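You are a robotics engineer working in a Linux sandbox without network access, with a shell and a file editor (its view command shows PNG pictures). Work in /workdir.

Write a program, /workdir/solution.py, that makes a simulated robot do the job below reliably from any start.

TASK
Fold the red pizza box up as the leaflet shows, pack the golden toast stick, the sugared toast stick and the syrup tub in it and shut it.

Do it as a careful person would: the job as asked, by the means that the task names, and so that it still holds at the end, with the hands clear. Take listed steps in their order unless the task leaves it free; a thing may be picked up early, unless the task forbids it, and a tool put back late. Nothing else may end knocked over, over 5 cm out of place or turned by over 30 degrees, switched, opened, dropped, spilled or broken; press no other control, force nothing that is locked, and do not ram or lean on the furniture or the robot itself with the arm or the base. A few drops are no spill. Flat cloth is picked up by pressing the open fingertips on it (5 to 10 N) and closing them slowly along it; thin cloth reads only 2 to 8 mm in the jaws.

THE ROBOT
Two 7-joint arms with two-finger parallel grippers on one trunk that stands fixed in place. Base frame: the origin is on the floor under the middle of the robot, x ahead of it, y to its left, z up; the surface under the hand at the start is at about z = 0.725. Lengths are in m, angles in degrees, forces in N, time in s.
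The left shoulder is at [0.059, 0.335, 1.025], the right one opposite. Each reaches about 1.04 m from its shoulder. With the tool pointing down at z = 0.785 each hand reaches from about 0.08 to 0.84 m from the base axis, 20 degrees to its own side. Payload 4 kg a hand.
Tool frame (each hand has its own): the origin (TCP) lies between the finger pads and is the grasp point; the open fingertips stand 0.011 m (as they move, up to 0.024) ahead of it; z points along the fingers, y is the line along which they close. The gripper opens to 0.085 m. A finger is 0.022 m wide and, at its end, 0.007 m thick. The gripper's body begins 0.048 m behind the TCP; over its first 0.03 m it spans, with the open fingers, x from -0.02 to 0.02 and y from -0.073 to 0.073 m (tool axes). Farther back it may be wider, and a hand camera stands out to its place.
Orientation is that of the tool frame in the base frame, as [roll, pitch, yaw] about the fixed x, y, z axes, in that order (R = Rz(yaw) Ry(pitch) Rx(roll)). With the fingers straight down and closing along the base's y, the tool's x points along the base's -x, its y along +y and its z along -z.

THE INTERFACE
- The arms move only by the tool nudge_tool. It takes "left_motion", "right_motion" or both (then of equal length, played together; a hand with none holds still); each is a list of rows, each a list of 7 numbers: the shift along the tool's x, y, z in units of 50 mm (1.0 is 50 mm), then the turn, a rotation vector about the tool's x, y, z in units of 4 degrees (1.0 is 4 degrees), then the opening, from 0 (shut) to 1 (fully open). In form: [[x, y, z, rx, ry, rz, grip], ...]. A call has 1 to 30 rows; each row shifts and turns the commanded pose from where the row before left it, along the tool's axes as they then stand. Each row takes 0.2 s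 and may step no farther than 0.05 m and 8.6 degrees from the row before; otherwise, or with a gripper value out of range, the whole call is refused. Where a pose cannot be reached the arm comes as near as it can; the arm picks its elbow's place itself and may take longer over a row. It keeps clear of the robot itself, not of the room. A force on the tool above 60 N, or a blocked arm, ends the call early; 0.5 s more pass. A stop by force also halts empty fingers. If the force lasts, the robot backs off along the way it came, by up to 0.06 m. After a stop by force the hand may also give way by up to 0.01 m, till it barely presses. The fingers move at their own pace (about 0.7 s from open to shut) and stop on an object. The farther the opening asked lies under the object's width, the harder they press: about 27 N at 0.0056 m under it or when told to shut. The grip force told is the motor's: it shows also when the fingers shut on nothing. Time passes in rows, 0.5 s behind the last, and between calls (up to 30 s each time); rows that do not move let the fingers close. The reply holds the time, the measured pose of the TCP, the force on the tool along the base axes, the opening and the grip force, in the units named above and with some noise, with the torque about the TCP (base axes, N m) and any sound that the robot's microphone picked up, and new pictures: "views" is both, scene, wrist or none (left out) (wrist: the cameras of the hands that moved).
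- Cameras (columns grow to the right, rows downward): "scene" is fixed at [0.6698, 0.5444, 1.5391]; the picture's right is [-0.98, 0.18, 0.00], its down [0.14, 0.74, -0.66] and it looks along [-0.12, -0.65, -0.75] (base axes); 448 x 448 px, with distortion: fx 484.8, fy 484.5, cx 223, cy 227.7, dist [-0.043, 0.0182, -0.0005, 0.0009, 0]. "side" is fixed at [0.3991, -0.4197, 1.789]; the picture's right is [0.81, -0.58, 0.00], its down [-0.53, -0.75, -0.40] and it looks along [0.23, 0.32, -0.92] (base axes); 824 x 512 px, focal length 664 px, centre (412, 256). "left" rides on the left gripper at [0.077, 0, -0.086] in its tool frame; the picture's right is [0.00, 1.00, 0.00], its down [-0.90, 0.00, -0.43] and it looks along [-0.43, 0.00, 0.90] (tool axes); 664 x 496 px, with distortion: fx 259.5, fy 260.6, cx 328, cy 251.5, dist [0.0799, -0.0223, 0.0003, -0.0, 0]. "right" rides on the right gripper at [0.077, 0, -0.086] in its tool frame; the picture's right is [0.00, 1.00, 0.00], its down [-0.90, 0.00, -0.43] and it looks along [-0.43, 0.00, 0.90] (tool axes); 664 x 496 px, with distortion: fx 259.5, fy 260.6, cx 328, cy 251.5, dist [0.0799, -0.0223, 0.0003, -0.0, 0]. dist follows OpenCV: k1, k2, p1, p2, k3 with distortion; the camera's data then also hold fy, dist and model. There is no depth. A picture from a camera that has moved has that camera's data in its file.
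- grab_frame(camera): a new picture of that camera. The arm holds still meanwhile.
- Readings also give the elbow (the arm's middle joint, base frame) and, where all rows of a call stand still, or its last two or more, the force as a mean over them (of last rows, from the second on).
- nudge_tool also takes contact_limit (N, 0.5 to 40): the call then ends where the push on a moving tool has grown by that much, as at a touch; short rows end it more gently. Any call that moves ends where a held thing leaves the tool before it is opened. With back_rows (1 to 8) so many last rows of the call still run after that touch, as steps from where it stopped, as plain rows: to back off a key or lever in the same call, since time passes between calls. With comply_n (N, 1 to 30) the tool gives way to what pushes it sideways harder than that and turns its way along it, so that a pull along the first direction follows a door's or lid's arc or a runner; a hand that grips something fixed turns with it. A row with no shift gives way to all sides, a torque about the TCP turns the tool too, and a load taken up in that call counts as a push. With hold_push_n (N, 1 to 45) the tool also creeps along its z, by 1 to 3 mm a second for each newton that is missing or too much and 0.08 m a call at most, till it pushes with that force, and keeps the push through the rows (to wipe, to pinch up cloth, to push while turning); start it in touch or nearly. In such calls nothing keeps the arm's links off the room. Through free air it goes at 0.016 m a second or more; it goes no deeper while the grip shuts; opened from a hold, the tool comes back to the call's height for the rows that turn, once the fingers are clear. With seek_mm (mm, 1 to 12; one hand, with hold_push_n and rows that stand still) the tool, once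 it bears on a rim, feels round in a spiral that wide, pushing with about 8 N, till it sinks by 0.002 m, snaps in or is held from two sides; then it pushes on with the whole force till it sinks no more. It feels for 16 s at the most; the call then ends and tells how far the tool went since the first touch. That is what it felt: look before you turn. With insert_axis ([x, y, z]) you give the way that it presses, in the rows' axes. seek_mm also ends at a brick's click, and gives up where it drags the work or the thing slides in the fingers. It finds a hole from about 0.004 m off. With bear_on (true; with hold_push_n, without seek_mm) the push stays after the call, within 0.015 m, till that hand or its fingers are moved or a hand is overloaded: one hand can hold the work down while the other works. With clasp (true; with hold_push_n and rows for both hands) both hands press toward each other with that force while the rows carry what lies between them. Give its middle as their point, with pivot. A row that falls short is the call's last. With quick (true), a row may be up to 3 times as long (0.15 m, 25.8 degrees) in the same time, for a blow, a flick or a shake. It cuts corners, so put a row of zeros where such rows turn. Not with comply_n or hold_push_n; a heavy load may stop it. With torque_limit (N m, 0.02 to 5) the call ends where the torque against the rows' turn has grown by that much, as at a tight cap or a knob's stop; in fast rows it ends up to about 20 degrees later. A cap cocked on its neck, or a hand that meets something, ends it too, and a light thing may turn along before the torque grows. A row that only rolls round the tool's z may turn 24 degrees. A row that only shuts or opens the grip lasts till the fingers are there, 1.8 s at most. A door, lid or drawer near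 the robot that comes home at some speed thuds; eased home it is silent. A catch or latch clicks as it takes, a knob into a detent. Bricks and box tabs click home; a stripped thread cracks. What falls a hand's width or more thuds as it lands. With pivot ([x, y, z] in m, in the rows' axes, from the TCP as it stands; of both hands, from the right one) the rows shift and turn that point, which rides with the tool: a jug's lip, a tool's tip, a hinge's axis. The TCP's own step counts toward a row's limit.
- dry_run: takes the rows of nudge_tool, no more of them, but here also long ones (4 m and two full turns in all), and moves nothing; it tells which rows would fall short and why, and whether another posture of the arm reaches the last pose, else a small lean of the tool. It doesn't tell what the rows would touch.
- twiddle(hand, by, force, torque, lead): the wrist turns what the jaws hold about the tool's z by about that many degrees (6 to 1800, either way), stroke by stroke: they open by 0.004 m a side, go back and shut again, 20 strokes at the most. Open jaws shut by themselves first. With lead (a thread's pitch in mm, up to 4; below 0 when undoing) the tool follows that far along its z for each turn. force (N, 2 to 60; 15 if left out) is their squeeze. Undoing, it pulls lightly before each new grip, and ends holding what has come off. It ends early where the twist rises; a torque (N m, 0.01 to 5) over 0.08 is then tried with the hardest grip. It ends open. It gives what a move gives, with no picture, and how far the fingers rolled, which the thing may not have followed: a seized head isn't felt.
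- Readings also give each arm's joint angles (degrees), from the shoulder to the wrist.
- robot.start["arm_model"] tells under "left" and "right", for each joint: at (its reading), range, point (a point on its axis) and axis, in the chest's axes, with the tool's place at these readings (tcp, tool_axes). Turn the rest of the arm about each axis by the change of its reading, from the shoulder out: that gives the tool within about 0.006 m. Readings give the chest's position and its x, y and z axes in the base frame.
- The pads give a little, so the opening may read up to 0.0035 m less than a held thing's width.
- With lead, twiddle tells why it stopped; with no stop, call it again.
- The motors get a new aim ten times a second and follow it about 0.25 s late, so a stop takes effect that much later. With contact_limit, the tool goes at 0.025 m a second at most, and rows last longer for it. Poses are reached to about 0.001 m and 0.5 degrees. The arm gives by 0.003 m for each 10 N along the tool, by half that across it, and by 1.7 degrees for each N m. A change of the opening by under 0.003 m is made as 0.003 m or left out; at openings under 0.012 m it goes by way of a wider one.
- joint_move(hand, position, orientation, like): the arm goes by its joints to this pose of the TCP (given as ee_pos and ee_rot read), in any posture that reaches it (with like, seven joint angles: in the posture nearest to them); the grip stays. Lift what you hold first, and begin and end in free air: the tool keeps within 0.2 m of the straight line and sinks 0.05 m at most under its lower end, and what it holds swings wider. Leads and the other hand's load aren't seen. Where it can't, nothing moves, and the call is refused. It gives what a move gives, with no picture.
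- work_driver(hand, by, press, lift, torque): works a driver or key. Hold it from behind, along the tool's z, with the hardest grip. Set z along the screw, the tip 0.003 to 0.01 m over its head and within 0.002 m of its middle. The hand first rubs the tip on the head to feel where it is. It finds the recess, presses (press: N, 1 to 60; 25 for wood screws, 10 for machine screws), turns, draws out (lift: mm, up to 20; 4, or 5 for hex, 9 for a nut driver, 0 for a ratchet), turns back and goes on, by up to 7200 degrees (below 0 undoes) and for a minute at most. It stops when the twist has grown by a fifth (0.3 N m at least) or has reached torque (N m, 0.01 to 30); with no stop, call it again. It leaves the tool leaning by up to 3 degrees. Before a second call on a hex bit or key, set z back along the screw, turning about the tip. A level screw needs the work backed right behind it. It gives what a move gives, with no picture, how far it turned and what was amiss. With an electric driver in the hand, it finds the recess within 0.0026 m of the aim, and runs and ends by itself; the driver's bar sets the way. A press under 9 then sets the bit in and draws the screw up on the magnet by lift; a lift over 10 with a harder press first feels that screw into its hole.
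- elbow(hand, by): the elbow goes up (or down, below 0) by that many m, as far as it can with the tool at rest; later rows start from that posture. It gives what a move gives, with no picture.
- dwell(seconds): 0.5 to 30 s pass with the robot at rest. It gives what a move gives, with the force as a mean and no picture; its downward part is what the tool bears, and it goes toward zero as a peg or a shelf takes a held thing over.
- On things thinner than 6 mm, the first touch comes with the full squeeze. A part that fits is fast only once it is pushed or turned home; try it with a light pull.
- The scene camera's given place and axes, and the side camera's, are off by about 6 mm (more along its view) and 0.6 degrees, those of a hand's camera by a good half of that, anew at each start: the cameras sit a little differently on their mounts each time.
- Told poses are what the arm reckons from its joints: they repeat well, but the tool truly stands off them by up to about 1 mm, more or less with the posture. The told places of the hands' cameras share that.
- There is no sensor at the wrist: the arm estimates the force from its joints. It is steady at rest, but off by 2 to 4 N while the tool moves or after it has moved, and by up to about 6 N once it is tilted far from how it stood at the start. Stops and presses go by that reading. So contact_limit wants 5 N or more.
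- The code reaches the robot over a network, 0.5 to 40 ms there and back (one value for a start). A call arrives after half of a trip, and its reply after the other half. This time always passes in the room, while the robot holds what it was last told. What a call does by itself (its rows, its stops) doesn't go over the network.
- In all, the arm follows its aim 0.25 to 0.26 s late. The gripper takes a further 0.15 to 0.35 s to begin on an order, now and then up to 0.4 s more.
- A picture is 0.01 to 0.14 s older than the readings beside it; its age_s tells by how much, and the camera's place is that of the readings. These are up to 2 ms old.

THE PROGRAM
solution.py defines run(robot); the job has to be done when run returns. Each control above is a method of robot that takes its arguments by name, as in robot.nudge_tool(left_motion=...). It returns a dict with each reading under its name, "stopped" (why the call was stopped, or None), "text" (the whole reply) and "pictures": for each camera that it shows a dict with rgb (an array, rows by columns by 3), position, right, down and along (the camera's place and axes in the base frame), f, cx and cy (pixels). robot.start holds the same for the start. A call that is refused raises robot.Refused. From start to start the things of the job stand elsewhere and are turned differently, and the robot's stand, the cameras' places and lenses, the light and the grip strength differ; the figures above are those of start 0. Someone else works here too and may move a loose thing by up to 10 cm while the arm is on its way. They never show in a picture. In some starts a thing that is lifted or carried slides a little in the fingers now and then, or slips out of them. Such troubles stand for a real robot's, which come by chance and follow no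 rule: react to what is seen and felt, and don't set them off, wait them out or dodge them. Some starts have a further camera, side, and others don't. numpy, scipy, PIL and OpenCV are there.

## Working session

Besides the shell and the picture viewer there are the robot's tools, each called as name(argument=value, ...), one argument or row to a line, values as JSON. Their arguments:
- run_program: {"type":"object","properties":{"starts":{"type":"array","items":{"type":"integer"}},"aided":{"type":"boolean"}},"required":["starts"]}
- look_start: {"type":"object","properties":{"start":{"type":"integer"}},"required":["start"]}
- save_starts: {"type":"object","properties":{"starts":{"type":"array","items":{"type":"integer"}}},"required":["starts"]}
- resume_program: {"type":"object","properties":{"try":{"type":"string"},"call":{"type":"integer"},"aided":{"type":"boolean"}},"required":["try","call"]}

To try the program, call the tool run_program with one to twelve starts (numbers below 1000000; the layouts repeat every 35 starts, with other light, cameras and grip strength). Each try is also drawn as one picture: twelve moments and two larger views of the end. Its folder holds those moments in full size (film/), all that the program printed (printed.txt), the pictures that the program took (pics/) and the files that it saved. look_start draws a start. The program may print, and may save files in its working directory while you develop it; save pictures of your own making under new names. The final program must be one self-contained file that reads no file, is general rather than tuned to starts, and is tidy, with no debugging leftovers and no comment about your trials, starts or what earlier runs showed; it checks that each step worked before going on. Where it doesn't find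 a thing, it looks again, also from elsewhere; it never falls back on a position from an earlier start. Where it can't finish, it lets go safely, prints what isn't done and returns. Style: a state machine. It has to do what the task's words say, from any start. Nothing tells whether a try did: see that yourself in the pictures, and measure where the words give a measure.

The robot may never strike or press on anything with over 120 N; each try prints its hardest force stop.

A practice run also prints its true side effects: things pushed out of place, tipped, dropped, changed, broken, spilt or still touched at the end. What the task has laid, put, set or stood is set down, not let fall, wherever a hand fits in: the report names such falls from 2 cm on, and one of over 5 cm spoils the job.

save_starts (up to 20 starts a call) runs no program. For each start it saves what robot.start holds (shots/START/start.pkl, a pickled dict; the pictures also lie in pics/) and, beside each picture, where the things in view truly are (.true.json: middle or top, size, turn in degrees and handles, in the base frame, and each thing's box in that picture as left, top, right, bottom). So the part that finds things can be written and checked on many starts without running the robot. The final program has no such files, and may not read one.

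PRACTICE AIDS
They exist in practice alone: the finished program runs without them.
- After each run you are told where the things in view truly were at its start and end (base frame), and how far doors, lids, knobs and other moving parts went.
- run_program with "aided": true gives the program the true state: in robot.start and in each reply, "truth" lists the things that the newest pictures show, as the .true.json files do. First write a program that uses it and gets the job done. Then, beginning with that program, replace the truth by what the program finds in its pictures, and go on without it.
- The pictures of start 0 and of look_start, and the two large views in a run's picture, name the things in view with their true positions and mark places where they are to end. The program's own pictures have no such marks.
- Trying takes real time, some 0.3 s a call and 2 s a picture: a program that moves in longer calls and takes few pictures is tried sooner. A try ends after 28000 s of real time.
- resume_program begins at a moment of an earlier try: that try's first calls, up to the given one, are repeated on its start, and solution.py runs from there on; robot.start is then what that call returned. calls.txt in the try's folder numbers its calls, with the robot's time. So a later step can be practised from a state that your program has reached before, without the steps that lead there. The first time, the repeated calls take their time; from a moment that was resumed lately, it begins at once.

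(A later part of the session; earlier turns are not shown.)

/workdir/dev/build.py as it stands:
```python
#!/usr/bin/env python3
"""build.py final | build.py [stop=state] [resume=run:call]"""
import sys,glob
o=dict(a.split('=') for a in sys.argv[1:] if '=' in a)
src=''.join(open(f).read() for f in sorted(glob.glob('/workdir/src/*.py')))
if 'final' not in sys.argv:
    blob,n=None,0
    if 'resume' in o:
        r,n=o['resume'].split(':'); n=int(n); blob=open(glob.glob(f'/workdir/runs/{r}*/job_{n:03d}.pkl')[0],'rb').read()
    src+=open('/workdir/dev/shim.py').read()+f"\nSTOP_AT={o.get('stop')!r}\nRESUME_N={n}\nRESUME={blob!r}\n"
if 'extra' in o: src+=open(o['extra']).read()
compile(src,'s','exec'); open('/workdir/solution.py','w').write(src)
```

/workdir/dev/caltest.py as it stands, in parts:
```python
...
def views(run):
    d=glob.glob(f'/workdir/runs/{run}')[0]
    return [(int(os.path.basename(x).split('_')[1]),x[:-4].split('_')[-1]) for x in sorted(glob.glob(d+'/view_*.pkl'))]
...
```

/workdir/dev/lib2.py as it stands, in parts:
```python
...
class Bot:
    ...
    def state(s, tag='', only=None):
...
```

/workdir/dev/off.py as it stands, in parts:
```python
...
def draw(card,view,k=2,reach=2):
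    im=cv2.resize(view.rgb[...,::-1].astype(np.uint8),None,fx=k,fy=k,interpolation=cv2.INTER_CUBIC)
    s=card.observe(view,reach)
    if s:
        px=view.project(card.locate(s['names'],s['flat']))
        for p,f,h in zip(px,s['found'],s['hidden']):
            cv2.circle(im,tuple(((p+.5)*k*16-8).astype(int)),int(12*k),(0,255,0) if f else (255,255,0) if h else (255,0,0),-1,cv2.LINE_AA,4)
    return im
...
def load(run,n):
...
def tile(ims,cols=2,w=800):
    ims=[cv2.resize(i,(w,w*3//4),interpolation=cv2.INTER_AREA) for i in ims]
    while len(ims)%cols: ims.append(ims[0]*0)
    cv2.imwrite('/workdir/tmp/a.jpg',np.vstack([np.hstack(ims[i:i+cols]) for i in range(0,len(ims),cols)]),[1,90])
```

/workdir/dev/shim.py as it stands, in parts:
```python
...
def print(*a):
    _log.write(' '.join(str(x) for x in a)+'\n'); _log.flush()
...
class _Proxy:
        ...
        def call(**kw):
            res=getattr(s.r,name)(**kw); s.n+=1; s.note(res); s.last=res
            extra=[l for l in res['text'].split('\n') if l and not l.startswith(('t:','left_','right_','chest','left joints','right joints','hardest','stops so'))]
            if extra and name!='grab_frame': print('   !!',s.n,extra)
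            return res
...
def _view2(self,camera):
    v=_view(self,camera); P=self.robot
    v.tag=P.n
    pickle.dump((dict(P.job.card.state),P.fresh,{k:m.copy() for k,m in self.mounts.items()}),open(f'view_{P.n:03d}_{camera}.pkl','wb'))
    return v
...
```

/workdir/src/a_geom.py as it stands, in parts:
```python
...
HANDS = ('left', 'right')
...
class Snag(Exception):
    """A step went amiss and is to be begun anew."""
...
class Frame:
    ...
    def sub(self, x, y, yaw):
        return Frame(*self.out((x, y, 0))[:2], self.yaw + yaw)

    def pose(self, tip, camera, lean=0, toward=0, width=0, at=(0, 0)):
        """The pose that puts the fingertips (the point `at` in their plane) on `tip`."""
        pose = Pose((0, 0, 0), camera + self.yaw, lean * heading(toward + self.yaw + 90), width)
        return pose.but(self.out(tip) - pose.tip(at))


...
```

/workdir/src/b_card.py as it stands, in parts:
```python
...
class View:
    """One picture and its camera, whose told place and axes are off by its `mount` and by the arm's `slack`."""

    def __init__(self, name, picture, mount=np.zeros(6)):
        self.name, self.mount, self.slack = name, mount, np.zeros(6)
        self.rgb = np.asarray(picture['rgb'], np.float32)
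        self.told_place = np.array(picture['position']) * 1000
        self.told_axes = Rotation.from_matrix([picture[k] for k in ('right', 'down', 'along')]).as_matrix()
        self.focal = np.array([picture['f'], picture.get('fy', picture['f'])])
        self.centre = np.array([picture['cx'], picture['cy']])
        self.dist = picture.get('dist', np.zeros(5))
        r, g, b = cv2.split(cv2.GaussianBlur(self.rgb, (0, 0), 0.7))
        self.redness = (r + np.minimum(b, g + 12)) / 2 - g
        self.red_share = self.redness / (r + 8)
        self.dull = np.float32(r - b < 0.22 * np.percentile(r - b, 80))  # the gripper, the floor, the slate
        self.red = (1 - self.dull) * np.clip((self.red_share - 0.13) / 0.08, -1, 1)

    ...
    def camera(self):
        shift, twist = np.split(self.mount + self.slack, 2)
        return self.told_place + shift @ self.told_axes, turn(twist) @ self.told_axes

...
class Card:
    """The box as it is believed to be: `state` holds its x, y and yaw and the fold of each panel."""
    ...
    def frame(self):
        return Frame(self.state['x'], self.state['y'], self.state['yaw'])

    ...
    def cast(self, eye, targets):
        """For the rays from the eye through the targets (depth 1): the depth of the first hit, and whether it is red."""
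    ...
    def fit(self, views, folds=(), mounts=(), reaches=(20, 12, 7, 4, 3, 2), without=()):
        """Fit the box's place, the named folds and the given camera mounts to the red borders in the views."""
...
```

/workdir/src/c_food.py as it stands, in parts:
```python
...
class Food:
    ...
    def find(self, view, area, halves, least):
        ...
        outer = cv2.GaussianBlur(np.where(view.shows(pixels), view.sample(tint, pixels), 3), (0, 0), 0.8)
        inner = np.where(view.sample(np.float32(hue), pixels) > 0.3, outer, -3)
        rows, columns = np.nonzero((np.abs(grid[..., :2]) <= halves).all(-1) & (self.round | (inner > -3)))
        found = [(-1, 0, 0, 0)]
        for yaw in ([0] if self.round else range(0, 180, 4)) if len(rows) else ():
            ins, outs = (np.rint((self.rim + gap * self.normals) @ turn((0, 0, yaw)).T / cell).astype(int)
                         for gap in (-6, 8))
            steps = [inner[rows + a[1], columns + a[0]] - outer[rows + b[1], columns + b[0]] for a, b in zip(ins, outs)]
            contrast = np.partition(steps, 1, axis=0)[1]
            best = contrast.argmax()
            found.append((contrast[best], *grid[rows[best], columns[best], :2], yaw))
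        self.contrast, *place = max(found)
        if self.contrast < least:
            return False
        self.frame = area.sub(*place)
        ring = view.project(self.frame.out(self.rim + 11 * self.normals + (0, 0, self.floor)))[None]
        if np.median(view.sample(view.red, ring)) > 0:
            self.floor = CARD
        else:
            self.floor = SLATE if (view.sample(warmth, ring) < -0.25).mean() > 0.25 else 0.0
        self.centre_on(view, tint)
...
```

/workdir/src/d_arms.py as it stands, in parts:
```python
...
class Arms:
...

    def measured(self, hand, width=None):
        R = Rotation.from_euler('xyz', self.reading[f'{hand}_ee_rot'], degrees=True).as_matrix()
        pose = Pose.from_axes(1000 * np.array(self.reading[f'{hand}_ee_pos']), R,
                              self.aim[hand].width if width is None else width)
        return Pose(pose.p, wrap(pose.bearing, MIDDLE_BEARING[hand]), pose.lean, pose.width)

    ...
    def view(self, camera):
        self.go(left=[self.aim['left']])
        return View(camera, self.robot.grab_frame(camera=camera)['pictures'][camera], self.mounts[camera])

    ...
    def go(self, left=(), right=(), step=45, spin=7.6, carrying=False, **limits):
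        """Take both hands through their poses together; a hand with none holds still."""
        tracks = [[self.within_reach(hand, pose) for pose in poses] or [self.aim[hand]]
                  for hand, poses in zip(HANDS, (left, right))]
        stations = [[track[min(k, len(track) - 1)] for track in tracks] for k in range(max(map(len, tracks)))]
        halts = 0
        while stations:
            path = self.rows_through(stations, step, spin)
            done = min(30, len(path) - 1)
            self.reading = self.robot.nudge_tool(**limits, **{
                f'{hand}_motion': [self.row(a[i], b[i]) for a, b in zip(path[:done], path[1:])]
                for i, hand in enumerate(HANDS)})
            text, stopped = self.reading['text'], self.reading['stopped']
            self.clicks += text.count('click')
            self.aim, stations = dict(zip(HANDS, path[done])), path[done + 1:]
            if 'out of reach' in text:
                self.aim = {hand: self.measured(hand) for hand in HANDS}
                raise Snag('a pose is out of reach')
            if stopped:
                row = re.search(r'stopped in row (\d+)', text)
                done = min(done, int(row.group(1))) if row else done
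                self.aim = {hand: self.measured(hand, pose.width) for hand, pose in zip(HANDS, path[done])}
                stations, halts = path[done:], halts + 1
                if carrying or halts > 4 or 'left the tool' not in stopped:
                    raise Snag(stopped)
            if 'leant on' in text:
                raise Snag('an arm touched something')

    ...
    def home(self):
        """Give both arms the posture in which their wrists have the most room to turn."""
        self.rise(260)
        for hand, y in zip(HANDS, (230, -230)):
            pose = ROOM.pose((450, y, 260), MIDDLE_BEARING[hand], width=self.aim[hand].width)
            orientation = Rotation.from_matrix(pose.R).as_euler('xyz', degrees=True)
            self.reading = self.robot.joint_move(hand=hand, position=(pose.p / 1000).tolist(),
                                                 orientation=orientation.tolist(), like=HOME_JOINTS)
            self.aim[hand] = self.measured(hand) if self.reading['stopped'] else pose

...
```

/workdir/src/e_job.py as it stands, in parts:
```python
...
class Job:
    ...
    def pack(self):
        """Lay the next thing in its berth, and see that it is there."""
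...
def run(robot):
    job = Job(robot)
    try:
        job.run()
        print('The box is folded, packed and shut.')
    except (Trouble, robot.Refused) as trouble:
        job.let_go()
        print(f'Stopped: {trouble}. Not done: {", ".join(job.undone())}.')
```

```bash
cd /workdir; cat dev/caltest.py; cat tmp/var.py; cat dev/errs.py; export OMP_NUM_THREADS=1; python3 dev/errs.py 061 062 065 | tail -30
```

```text
exec(open('/workdir/dev/off.py').read())
import re
def views(run):
    d=glob.glob(f'/workdir/runs/{run}')[0]
    return [(int(os.path.basename(x).split('_')[1]),x[:-4].split('_')[-1]) for x in sorted(glob.glob(d+'/view_*.pkl'))]
VAR={'now':[(26,20,14,9,6,4,3,2,2)],'soft8':[(26,20,14,10,8,8,8)],'soft5':[(26,20,14,10,8,6,5,5,5)],'soft12':[(26,20,14,12,12,12)]}
if os.path.exists('/workdir/tmp/var.py'): exec(open('/workdir/tmp/var.py').read())
E={k:{} for k in VAR}
for run in sys.argv[1:]:
    L=views(run); cal=[load(run,n) for n,c in L if 9<n<=27]
    st={}
    for l in open(f'/workdir/runs/{run}/log.txt'):
        m=re.match(r'== (\w+)',l)
        if m: s=m.group(1); k=0
        m=re.search(r'SEE (\d+) (\w+)',l)
        if m: k+=1; st.setdefault(int(m.group(1)),(s,m.group(2),min(k,4)))
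    later=[(st[n],load(run,n)) for n,c in L if n in st and st[n][0] not in('shut',)]
    later=[x for x in later if 'box' in x[1][3]]
    for name,(reaches,*more) in VAR.items():
        M={h:np.zeros(6) for h in HANDS}; card=Card(0,0,0); card.state.update(cal[0][1].state)
        for v,*_ in cal: v.mount=M[v.name]; v.slack[:]=0
        V=[v for v,*_ in cal]
        (more[0] if more else Card.fit)(card,V,mounts=[M[h] for h in HANDS],reaches=reaches)
        errs=[]
        for key,(v,_,t,T) in later:
            v.mount=M[v.name]; c=Card(0,0,0); c.state.update(t.state); c.fit([v],[n for n in PANELS if abs(c.state[n])>5],reaches=(9,6,4,3,2))
            e=t.frame.into(c.frame.origin); e[2]=wrap(c.frame.yaw-t.frame.yaw); E[name].setdefault(key,[]).append(e); errs.append(np.hypot(*e[:2]))
        print(run,name,[int(card.agreement(v,4)[1]) for v in V],M['left'].round(1).tolist(),M['right'].round(1).tolist(),'%.1f %.1f'%(np.median(errs or [0]),np.max(errs or [0])),flush=True)
np.set_printoptions(precision=1)
for key in E[list(VAR)[0]]:
    if len(E[list(VAR)[0]][key])>3: print(key,' | '.join(f"{np.mean(E[n][key],0)} {np.std(E[n][key],0)}".replace('  ',' ') for n in VAR))
VAR={'slack':[(26,20,14,10,7,5,4,3)]}
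import sys,glob,re,numpy as np
np.set_printoptions(precision=1,suppress=True)
S={}
for pat in sys.argv[1:]:
  for d in sorted(glob.glob(f'/workdir/runs/{pat}*')):
    for l in open(d+'/log.txt'):
        m=re.match(r'== (\w+)',l)
        if m: st=m.group(1); k=0
        m=re.search(r'SEE \d+ (\w+) ok .* at \S+ \S+ (\S+) err (\S+) (\S+) (\S+)',l)
        if m and st!='calibrate':
            k+=1; yaw=np.radians(float(m.group(2))); x,y,a=map(float,m.groups()[2:])
            S.setdefault((st,m.group(1),min(k,4),'=' in l),[]).append((x*np.cos(yaw)+y*np.sin(yaw),-x*np.sin(yaw)+y*np.cos(yaw),a))
for k,v in S.items():
    v=np.array(v)
    if len(v)>3: print(k,len(v),'mean',v.mean(0),'sd',v.std(0),'max',np.abs(v).max(0))
('fold_sides', 'right', 1, True) 48 mean [ 0.3 -0.5 -0. ] sd [1.2 1.1 0.3] max [3.  2.9 0.6]
('fold_sides', 'right', 2, False) 36 mean [ 0.6 -0.2  0.1] sd [1.4 1.1 0.4] max [2.9 3.4 0.7]
('fold_sides', 'right', 3, True) 30 mean [ 0.1 -0.8 -0.1] sd [1.2 1.2 0.2] max [2.3 2.8 0.4]
('fold_sides', 'right', 4, False) 65 mean [ 0.3 -0.7 -0.1] sd [1.2 1.1 0.3] max [2.5 4.7 0.6]
('fold_sides', 'right', 4, True) 49 mean [ 0.3 -0.6  0. ] sd [1.1 1.4 0.4] max [2.5 5.1 0.6]
('fold_ears', 'right', 1, True) 54 mean [ 0.3 -0.8 -0. ] sd [1.  1.3 0.3] max [2.4 3.3 0.6]
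('fold_ears', 'right', 2, False) 18 mean [ 0.1 -0.  -0.1] sd [1.  1.1 0.3] max [1.8 2.6 0.5]
('fold_ears', 'left', 2, False) 18 mean [ 0.3 -0.5 -0.1] sd [0.8 0.8 0.3] max [2.2 1.5 0.6]
('raise_front', 'right', 1, True) 18 mean [ 0.3 -0.5  0.1] sd [1.1 1.2 0.3] max [2.4 2.7 0.6]
('raise_front', 'left', 2, False) 18 mean [ 0.2 -0.1  0. ] sd [0.9 0.9 0.3] max [1.8 1.7 0.6]
('raise_front', 'left', 3, False) 18 mean [ 0.2 -0.1 -0.1] sd [0.9 0.9 0.4] max [1.9 1.7 0.7]
('raise_front', 'left', 4, True) 18 mean [0.1 1.  0. ] sd [0.9 0.8 0.3] max [1.5 2.4 0.6]
('roll_front', 'right', 1, True) 18 mean [ 0.5 -0.4  0.1] sd [1.1 1.3 0.4] max [2.5 2.7 0.6]
('roll_front', 'left', 2, False) 18 mean [-0.1  0.1 -0.1] sd [0.8 2.6 0.3] max [1.6 6.  0.8]
('check_tray', 'right', 1, True) 18 mean [ 0.3 -0.6  0. ] sd [1.2 1.2 0.4] max [2.3 2.6 0.7]
('crease_lid', 'right', 1, True) 71 mean [ 0.3 -0.7 -0. ] sd [1.  1.2 0.3] max [2.  3.1 0.9]
('crease_lid', 'right', 2, False) 59 mean [ 0.2 -0.7  0. ] sd [1.2 1.4 0.4] max [2.3 3.6 0.9]
('crease_lid', 'right', 3, True) 31 mean [ 0.3 -0.7  0.1] sd [1.  1.4 0.3] max [2.2 3.6 0.8]
('crease_lid', 'right', 4, False) 30 mean [0.3 0.9 0.1] sd [1.2 1.  0.2] max [2.7 3.4 0.5]
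('crease_lid', 'right', 4, True) 58 mean [ 0.1 -0.2 -0.1] sd [1.2 1.3 0.3] max [2.6 3.  1. ]
('crease_lid', 'right', 3, False) 28 mean [ 0.  -0.3 -0.1] sd [1.3 1.1 0.4] max [2.7 2.2 1. ]
('raise_back', 'right', 1, True) 34 mean [ 0.1 -0.6 -0.1] sd [0.9 1.2 0.3] max [1.9 3.3 0.7]
('raise_back', 'right', 2, False) 17 mean [ 0.4 -0.3 -0.1] sd [1.  1.2 0.3] max [2.  2.3 0.6]
('pack', 'left', 1, False) 51 mean [ 0.1 -0.2 -0.1] sd [0.7 0.8 0.3] max [1.9 2.  0.7]
('pack', 'left', 2, False) 51 mean [-0.1 -0.3 -0.1] sd [0.7 0.7 0.3] max [1.6 1.8 0.6]
('shut', 'right', 1, True) 34 mean [ 0.1  0.5 -0.1] sd [1.  1.4 0.3] max [2.  3.3 0.6]
('fold_sides', 'right', 1, False) 6 mean [1.1 0.1 0.3] sd [1.3 0.9 0.3] max [2.9 1.7 0.8]
('fold_sides', 'right', 3, False) 6 mean [1.1 0.  0. ] sd [1.1 0.7 0.4] max [2.4 1.4 0.6]
('crease_lid', 'right', 1, False) 6 mean [ 0.4 -0.6  0.3] sd [0.9 1.4 0.4] max [1.8 2.1 0.7]
```

```bash
cd /workdir; export OMP_NUM_THREADS=1; cat > tmp/t.py <<'EOF'
exec(open('/workdir/dev/off.py').read())
run='065_start38'
cal=[load(run,n) for n in (13,17,22,26)]
for v,c,t,T in cal: print(v.name,v.told_place,t.frame.origin,t.frame.yaw)
for reaches in [(26,20,14,10,7,5,4,3),(26,20,14,10,7,5,4,3,3,3,3,3),(26,20,14,10,7,7,7,7,7,5,4,3)]:
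  for start in ('belief','truth'):
    M={h:np.zeros(6) for h in HANDS}; card=Card(0,0,0); card.state.update(cal[0][1 if start=='belief' else 2].state)
    V=[v for v,*_ in cal]
    for v in V: v.mount=M[v.name]; v.slack[:]=0
    card.fit(V,mounts=[M[h] for h in HANDS],reaches=reaches)
    t=cal[0][2]
    print(len(reaches),start,card.frame.origin-t.frame.origin,round(card.frame.yaw-t.frame.yaw,2),M['right'],M['left']); 
print([v.slack for v in V])
tile([draw(card,v) for v in V],2,800)
EOF
python3 tmp/t.py
```

```text
right [531.1   7.8 991.8] [534. -13. 725.] 68.0
right [467.5   6.3 992.2] [534. -13. 725.] 68.0
left [530.9  35.1 992.1] [534. -13. 725.] 68.0
left [446.1  29.4 990.5] [534. -13. 725.] 68.0
8 belief [1.71 0.82 0.  ] 0.7 [-3.71  4.38 -0.6  -0.08  0.14  0.23] [-1.21  1.89  0.76  0.04  0.16  0.09]
8 truth [1.7  0.83 0.  ] 0.7 [-3.71  4.36 -0.6  -0.08  0.14  0.22] [-1.28  1.88  0.75  0.04  0.15  0.09]
12 belief [1.7  0.84 0.  ] 0.7 [-3.7   4.34 -0.61 -0.08  0.15  0.22] [-1.3   1.91  0.75  0.04  0.15  0.09]
12 truth [1.69 0.84 0.  ] 0.7 [-3.74  4.39 -0.59 -0.08  0.14  0.22] [-1.28  1.9   0.75  0.04  0.15  0.09]
12 belief [1.7  0.85 0.  ] 0.7 [-3.65  4.34 -0.62 -0.08  0.15  0.23] [-1.3   1.91  0.76  0.04  0.15  0.09]
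12 truth [1.72 0.83 0.  ] 0.7 [-3.72  4.37 -0.6  -0.08  0.14  0.22] [-1.25  1.89  0.77  0.04  0.16  0.09]
[array([ 0.8 ,  0.33,  0.28, -0.03, -0.07, -0.08]), array([-0.92, -0.19, -0.28,  0.02,  0.09,  0.1 ]), array([-0.81, -0.4 , -0.26, -0.11,  0.05,  0.03]), array([ 0.77,  0.46,  0.27,  0.12, -0.03, -0.02])]
```

View /workdir/tmp/a.jpg

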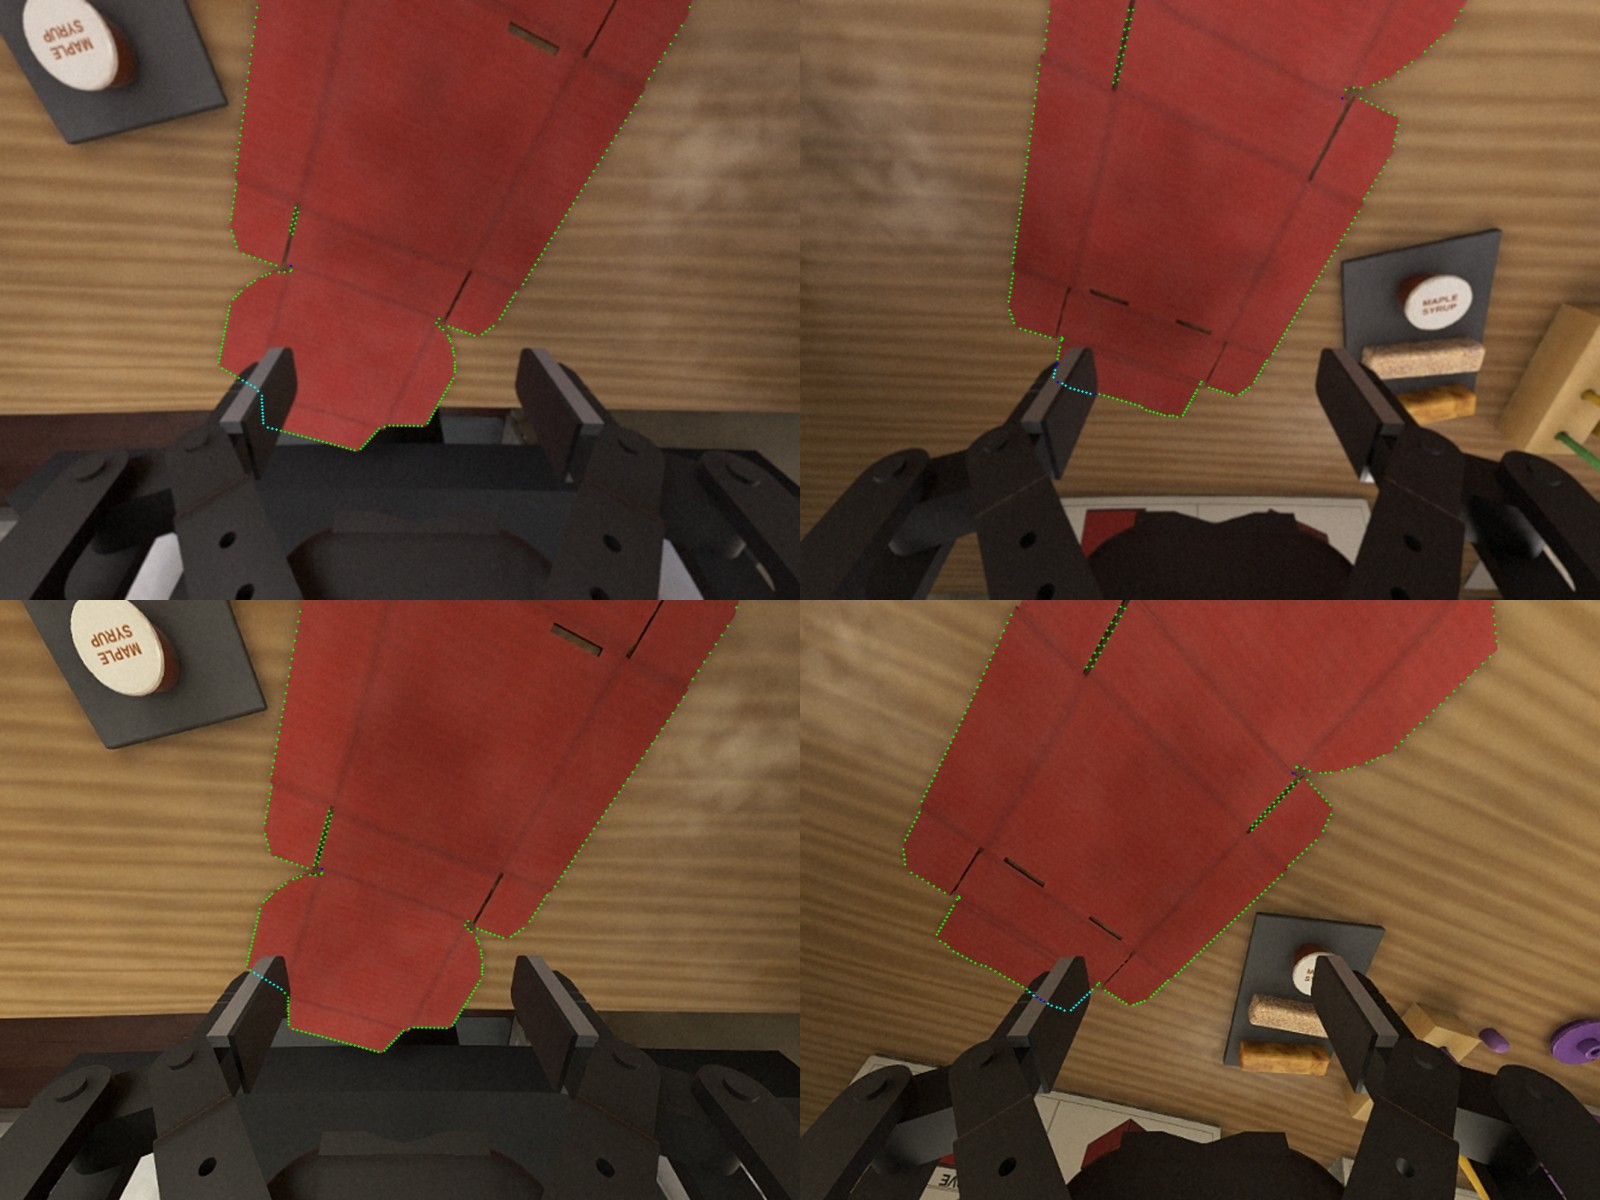

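```bash
cd /workdir; cat > tmp/ed.py <<'EOF'
import sys; sys.path.insert(0,'dev'); from sub import sub
sub('src/d_arms.py',[
("""    def measured(self, hand, width=None):""","""    def call(self, control, **arguments):
        try:
            return control(**arguments)
        except self.robot.Refused as refusal:
            raise Snag(f'refused: {refusal}') from None

    def measured(self, hand, width=None):"""),
("""        return View(camera, self.robot.grab_frame(camera=camera)['pictures'][camera], self.mounts[camera])""",
"""        picture = self.call(self.robot.grab_frame, camera=camera)['pictures'][camera]
        return View(camera, picture, self.mounts[camera])"""),
("self.robot.nudge_tool(**limits, **{","self.call(self.robot.nudge_tool, **limits, **{"),
("""self.robot.joint_move(hand=hand, position=(pose.p / 1000).tolist(),
                                                 orientation""","""self.call(self.robot.joint_move, hand=hand, position=(pose.p / 1000).tolist(),
                                     orientation"""),
])
sub('src/e_job.py',[("except (Trouble, robot.Refused) as trouble:","except Trouble as trouble:")])
sub('src/c_food.py',[
("""        self.contrast, *place = max(found)
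        if self.contrast < least:""","""        contrast, *place = max(found)
        if contrast < least:"""),
("""            contrast = np.partition(steps, 1, axis=0)[1]
            best = contrast.argmax()
            found.append((contrast[best],""","""            contrasts = np.partition(steps, 1, axis=0)[1]
            best = contrasts.argmax()
            found.append((contrasts[best],"""),
])
sub('dev/build.py',[("    blob,n=None,0\n","    blob,n=None,0\n    src=src.replace('        if contrast < least:','        self.contrast=contrast\\n        if contrast < least:')\n")])
EOF
python3 tmp/ed.py; awk 'length>120{print FILENAME":"FNR": "$0}' src/*.py; python3 -m pyflakes --version 2>/dev/null; python3 -m pycodestyle --version 2>/dev/null; grep -n "\.name\b" src/*.py | head -20
```

```text
src/b_card.py:159:         """For the rays from the eye through the targets (depth 1): the depth of the first hit, and whether it is red."""
src/b_card.py:301:         red = np.isfinite(self.cast(views[0].camera()[0], own.reshape(-1, 3))[0]).reshape(own.shape[:2]).astype(np.float32)
src/c_food.py:26:     """A thing to pack. On slate, wood or red card, a golden one is yellower than what is round it, a pale one lighter."""
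src/b_card.py:7:        self.name, self.mount, self.slack = name, mount, np.zeros(6)
src/c_food.py:29:        self.name, self.length, self.width, self.golden, self.seen_at = name, length, width, golden, seen_at
src/e_job.py:54:        left = [f'packing the {food.name}' for food in self.food if not food.packed] + ['shutting the box']
src/e_job.py:431:        tries = self.attempt(f'packing the {food.name}', 6)
src/e_job.py:529:        raise Trouble(f'the {food.name} is not to be found')
src/e_job.py:554:            raise Snag(f'the {food.name} is not where it was')
src/e_job.py:562:        raise Snag(f'the fingers closed on nothing at the {food.name}')
```

```bash
cd /workdir; cat > tmp/ed.py <<'EOF'
import sys; sys.path.insert(0,'dev'); from sub import sub
sub('src/b_card.py',[
('''"""For the rays from the eye through the targets (depth 1): the depth of the first hit, and whether it is red."""''',
 '''"""For rays from the eye through the targets (depth 1): the first hit's depth, and whether it is red."""'''),
("""        red = np.isfinite(self.cast(views[0].camera()[0], own.reshape(-1, 3))[0]).reshape(own.shape[:2]).astype(np.float32)
""","""        depth, _ = self.cast(views[0].camera()[0], own.reshape(-1, 3))
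        red = np.float32(np.isfinite(depth)).reshape(own.shape[:2])
"""),
("""    def __init__(self, name, picture, mount=np.zeros(6)):
        self.name, self.mount, self.slack = name, mount, np.zeros(6)""","""    def __init__(self, picture, mount):
        self.mount, self.slack = mount, np.zeros(6)"""),
])
sub('src/c_food.py',[('''"""A thing to pack. On slate, wood or red card, a golden one is yellower than what is round it, a pale one lighter."""''',
'''"""A thing to pack. A golden one is yellower than the slate, wood or card round it, and a pale one lighter."""''')])
sub('src/d_arms.py',[("""        picture = self.call(self.robot.grab_frame, camera=camera)['pictures'][camera]
        return View(camera, picture, self.mounts[camera])""","""        return View(self.call(self.robot.grab_frame, camera=camera)['pictures'][camera], self.mounts[camera])""")])
sub('dev/shim.py',[("    v.tag=P.n\n","    v.tag=P.n; v.name=camera\n")])
sub('dev/off.py',[("np.set_printoptions","""_View=View
class View(_View):
    def __init__(s,name,p,m=np.zeros(6)): _View.__init__(s,p,m); s.name=name
np.set_printoptions""")])
EOF
python3 tmp/ed.py; awk 'length>120{print FILENAME":"FNR": "$0}' src/*.py; python3 dev/build.py
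```

```text
(no output)
```

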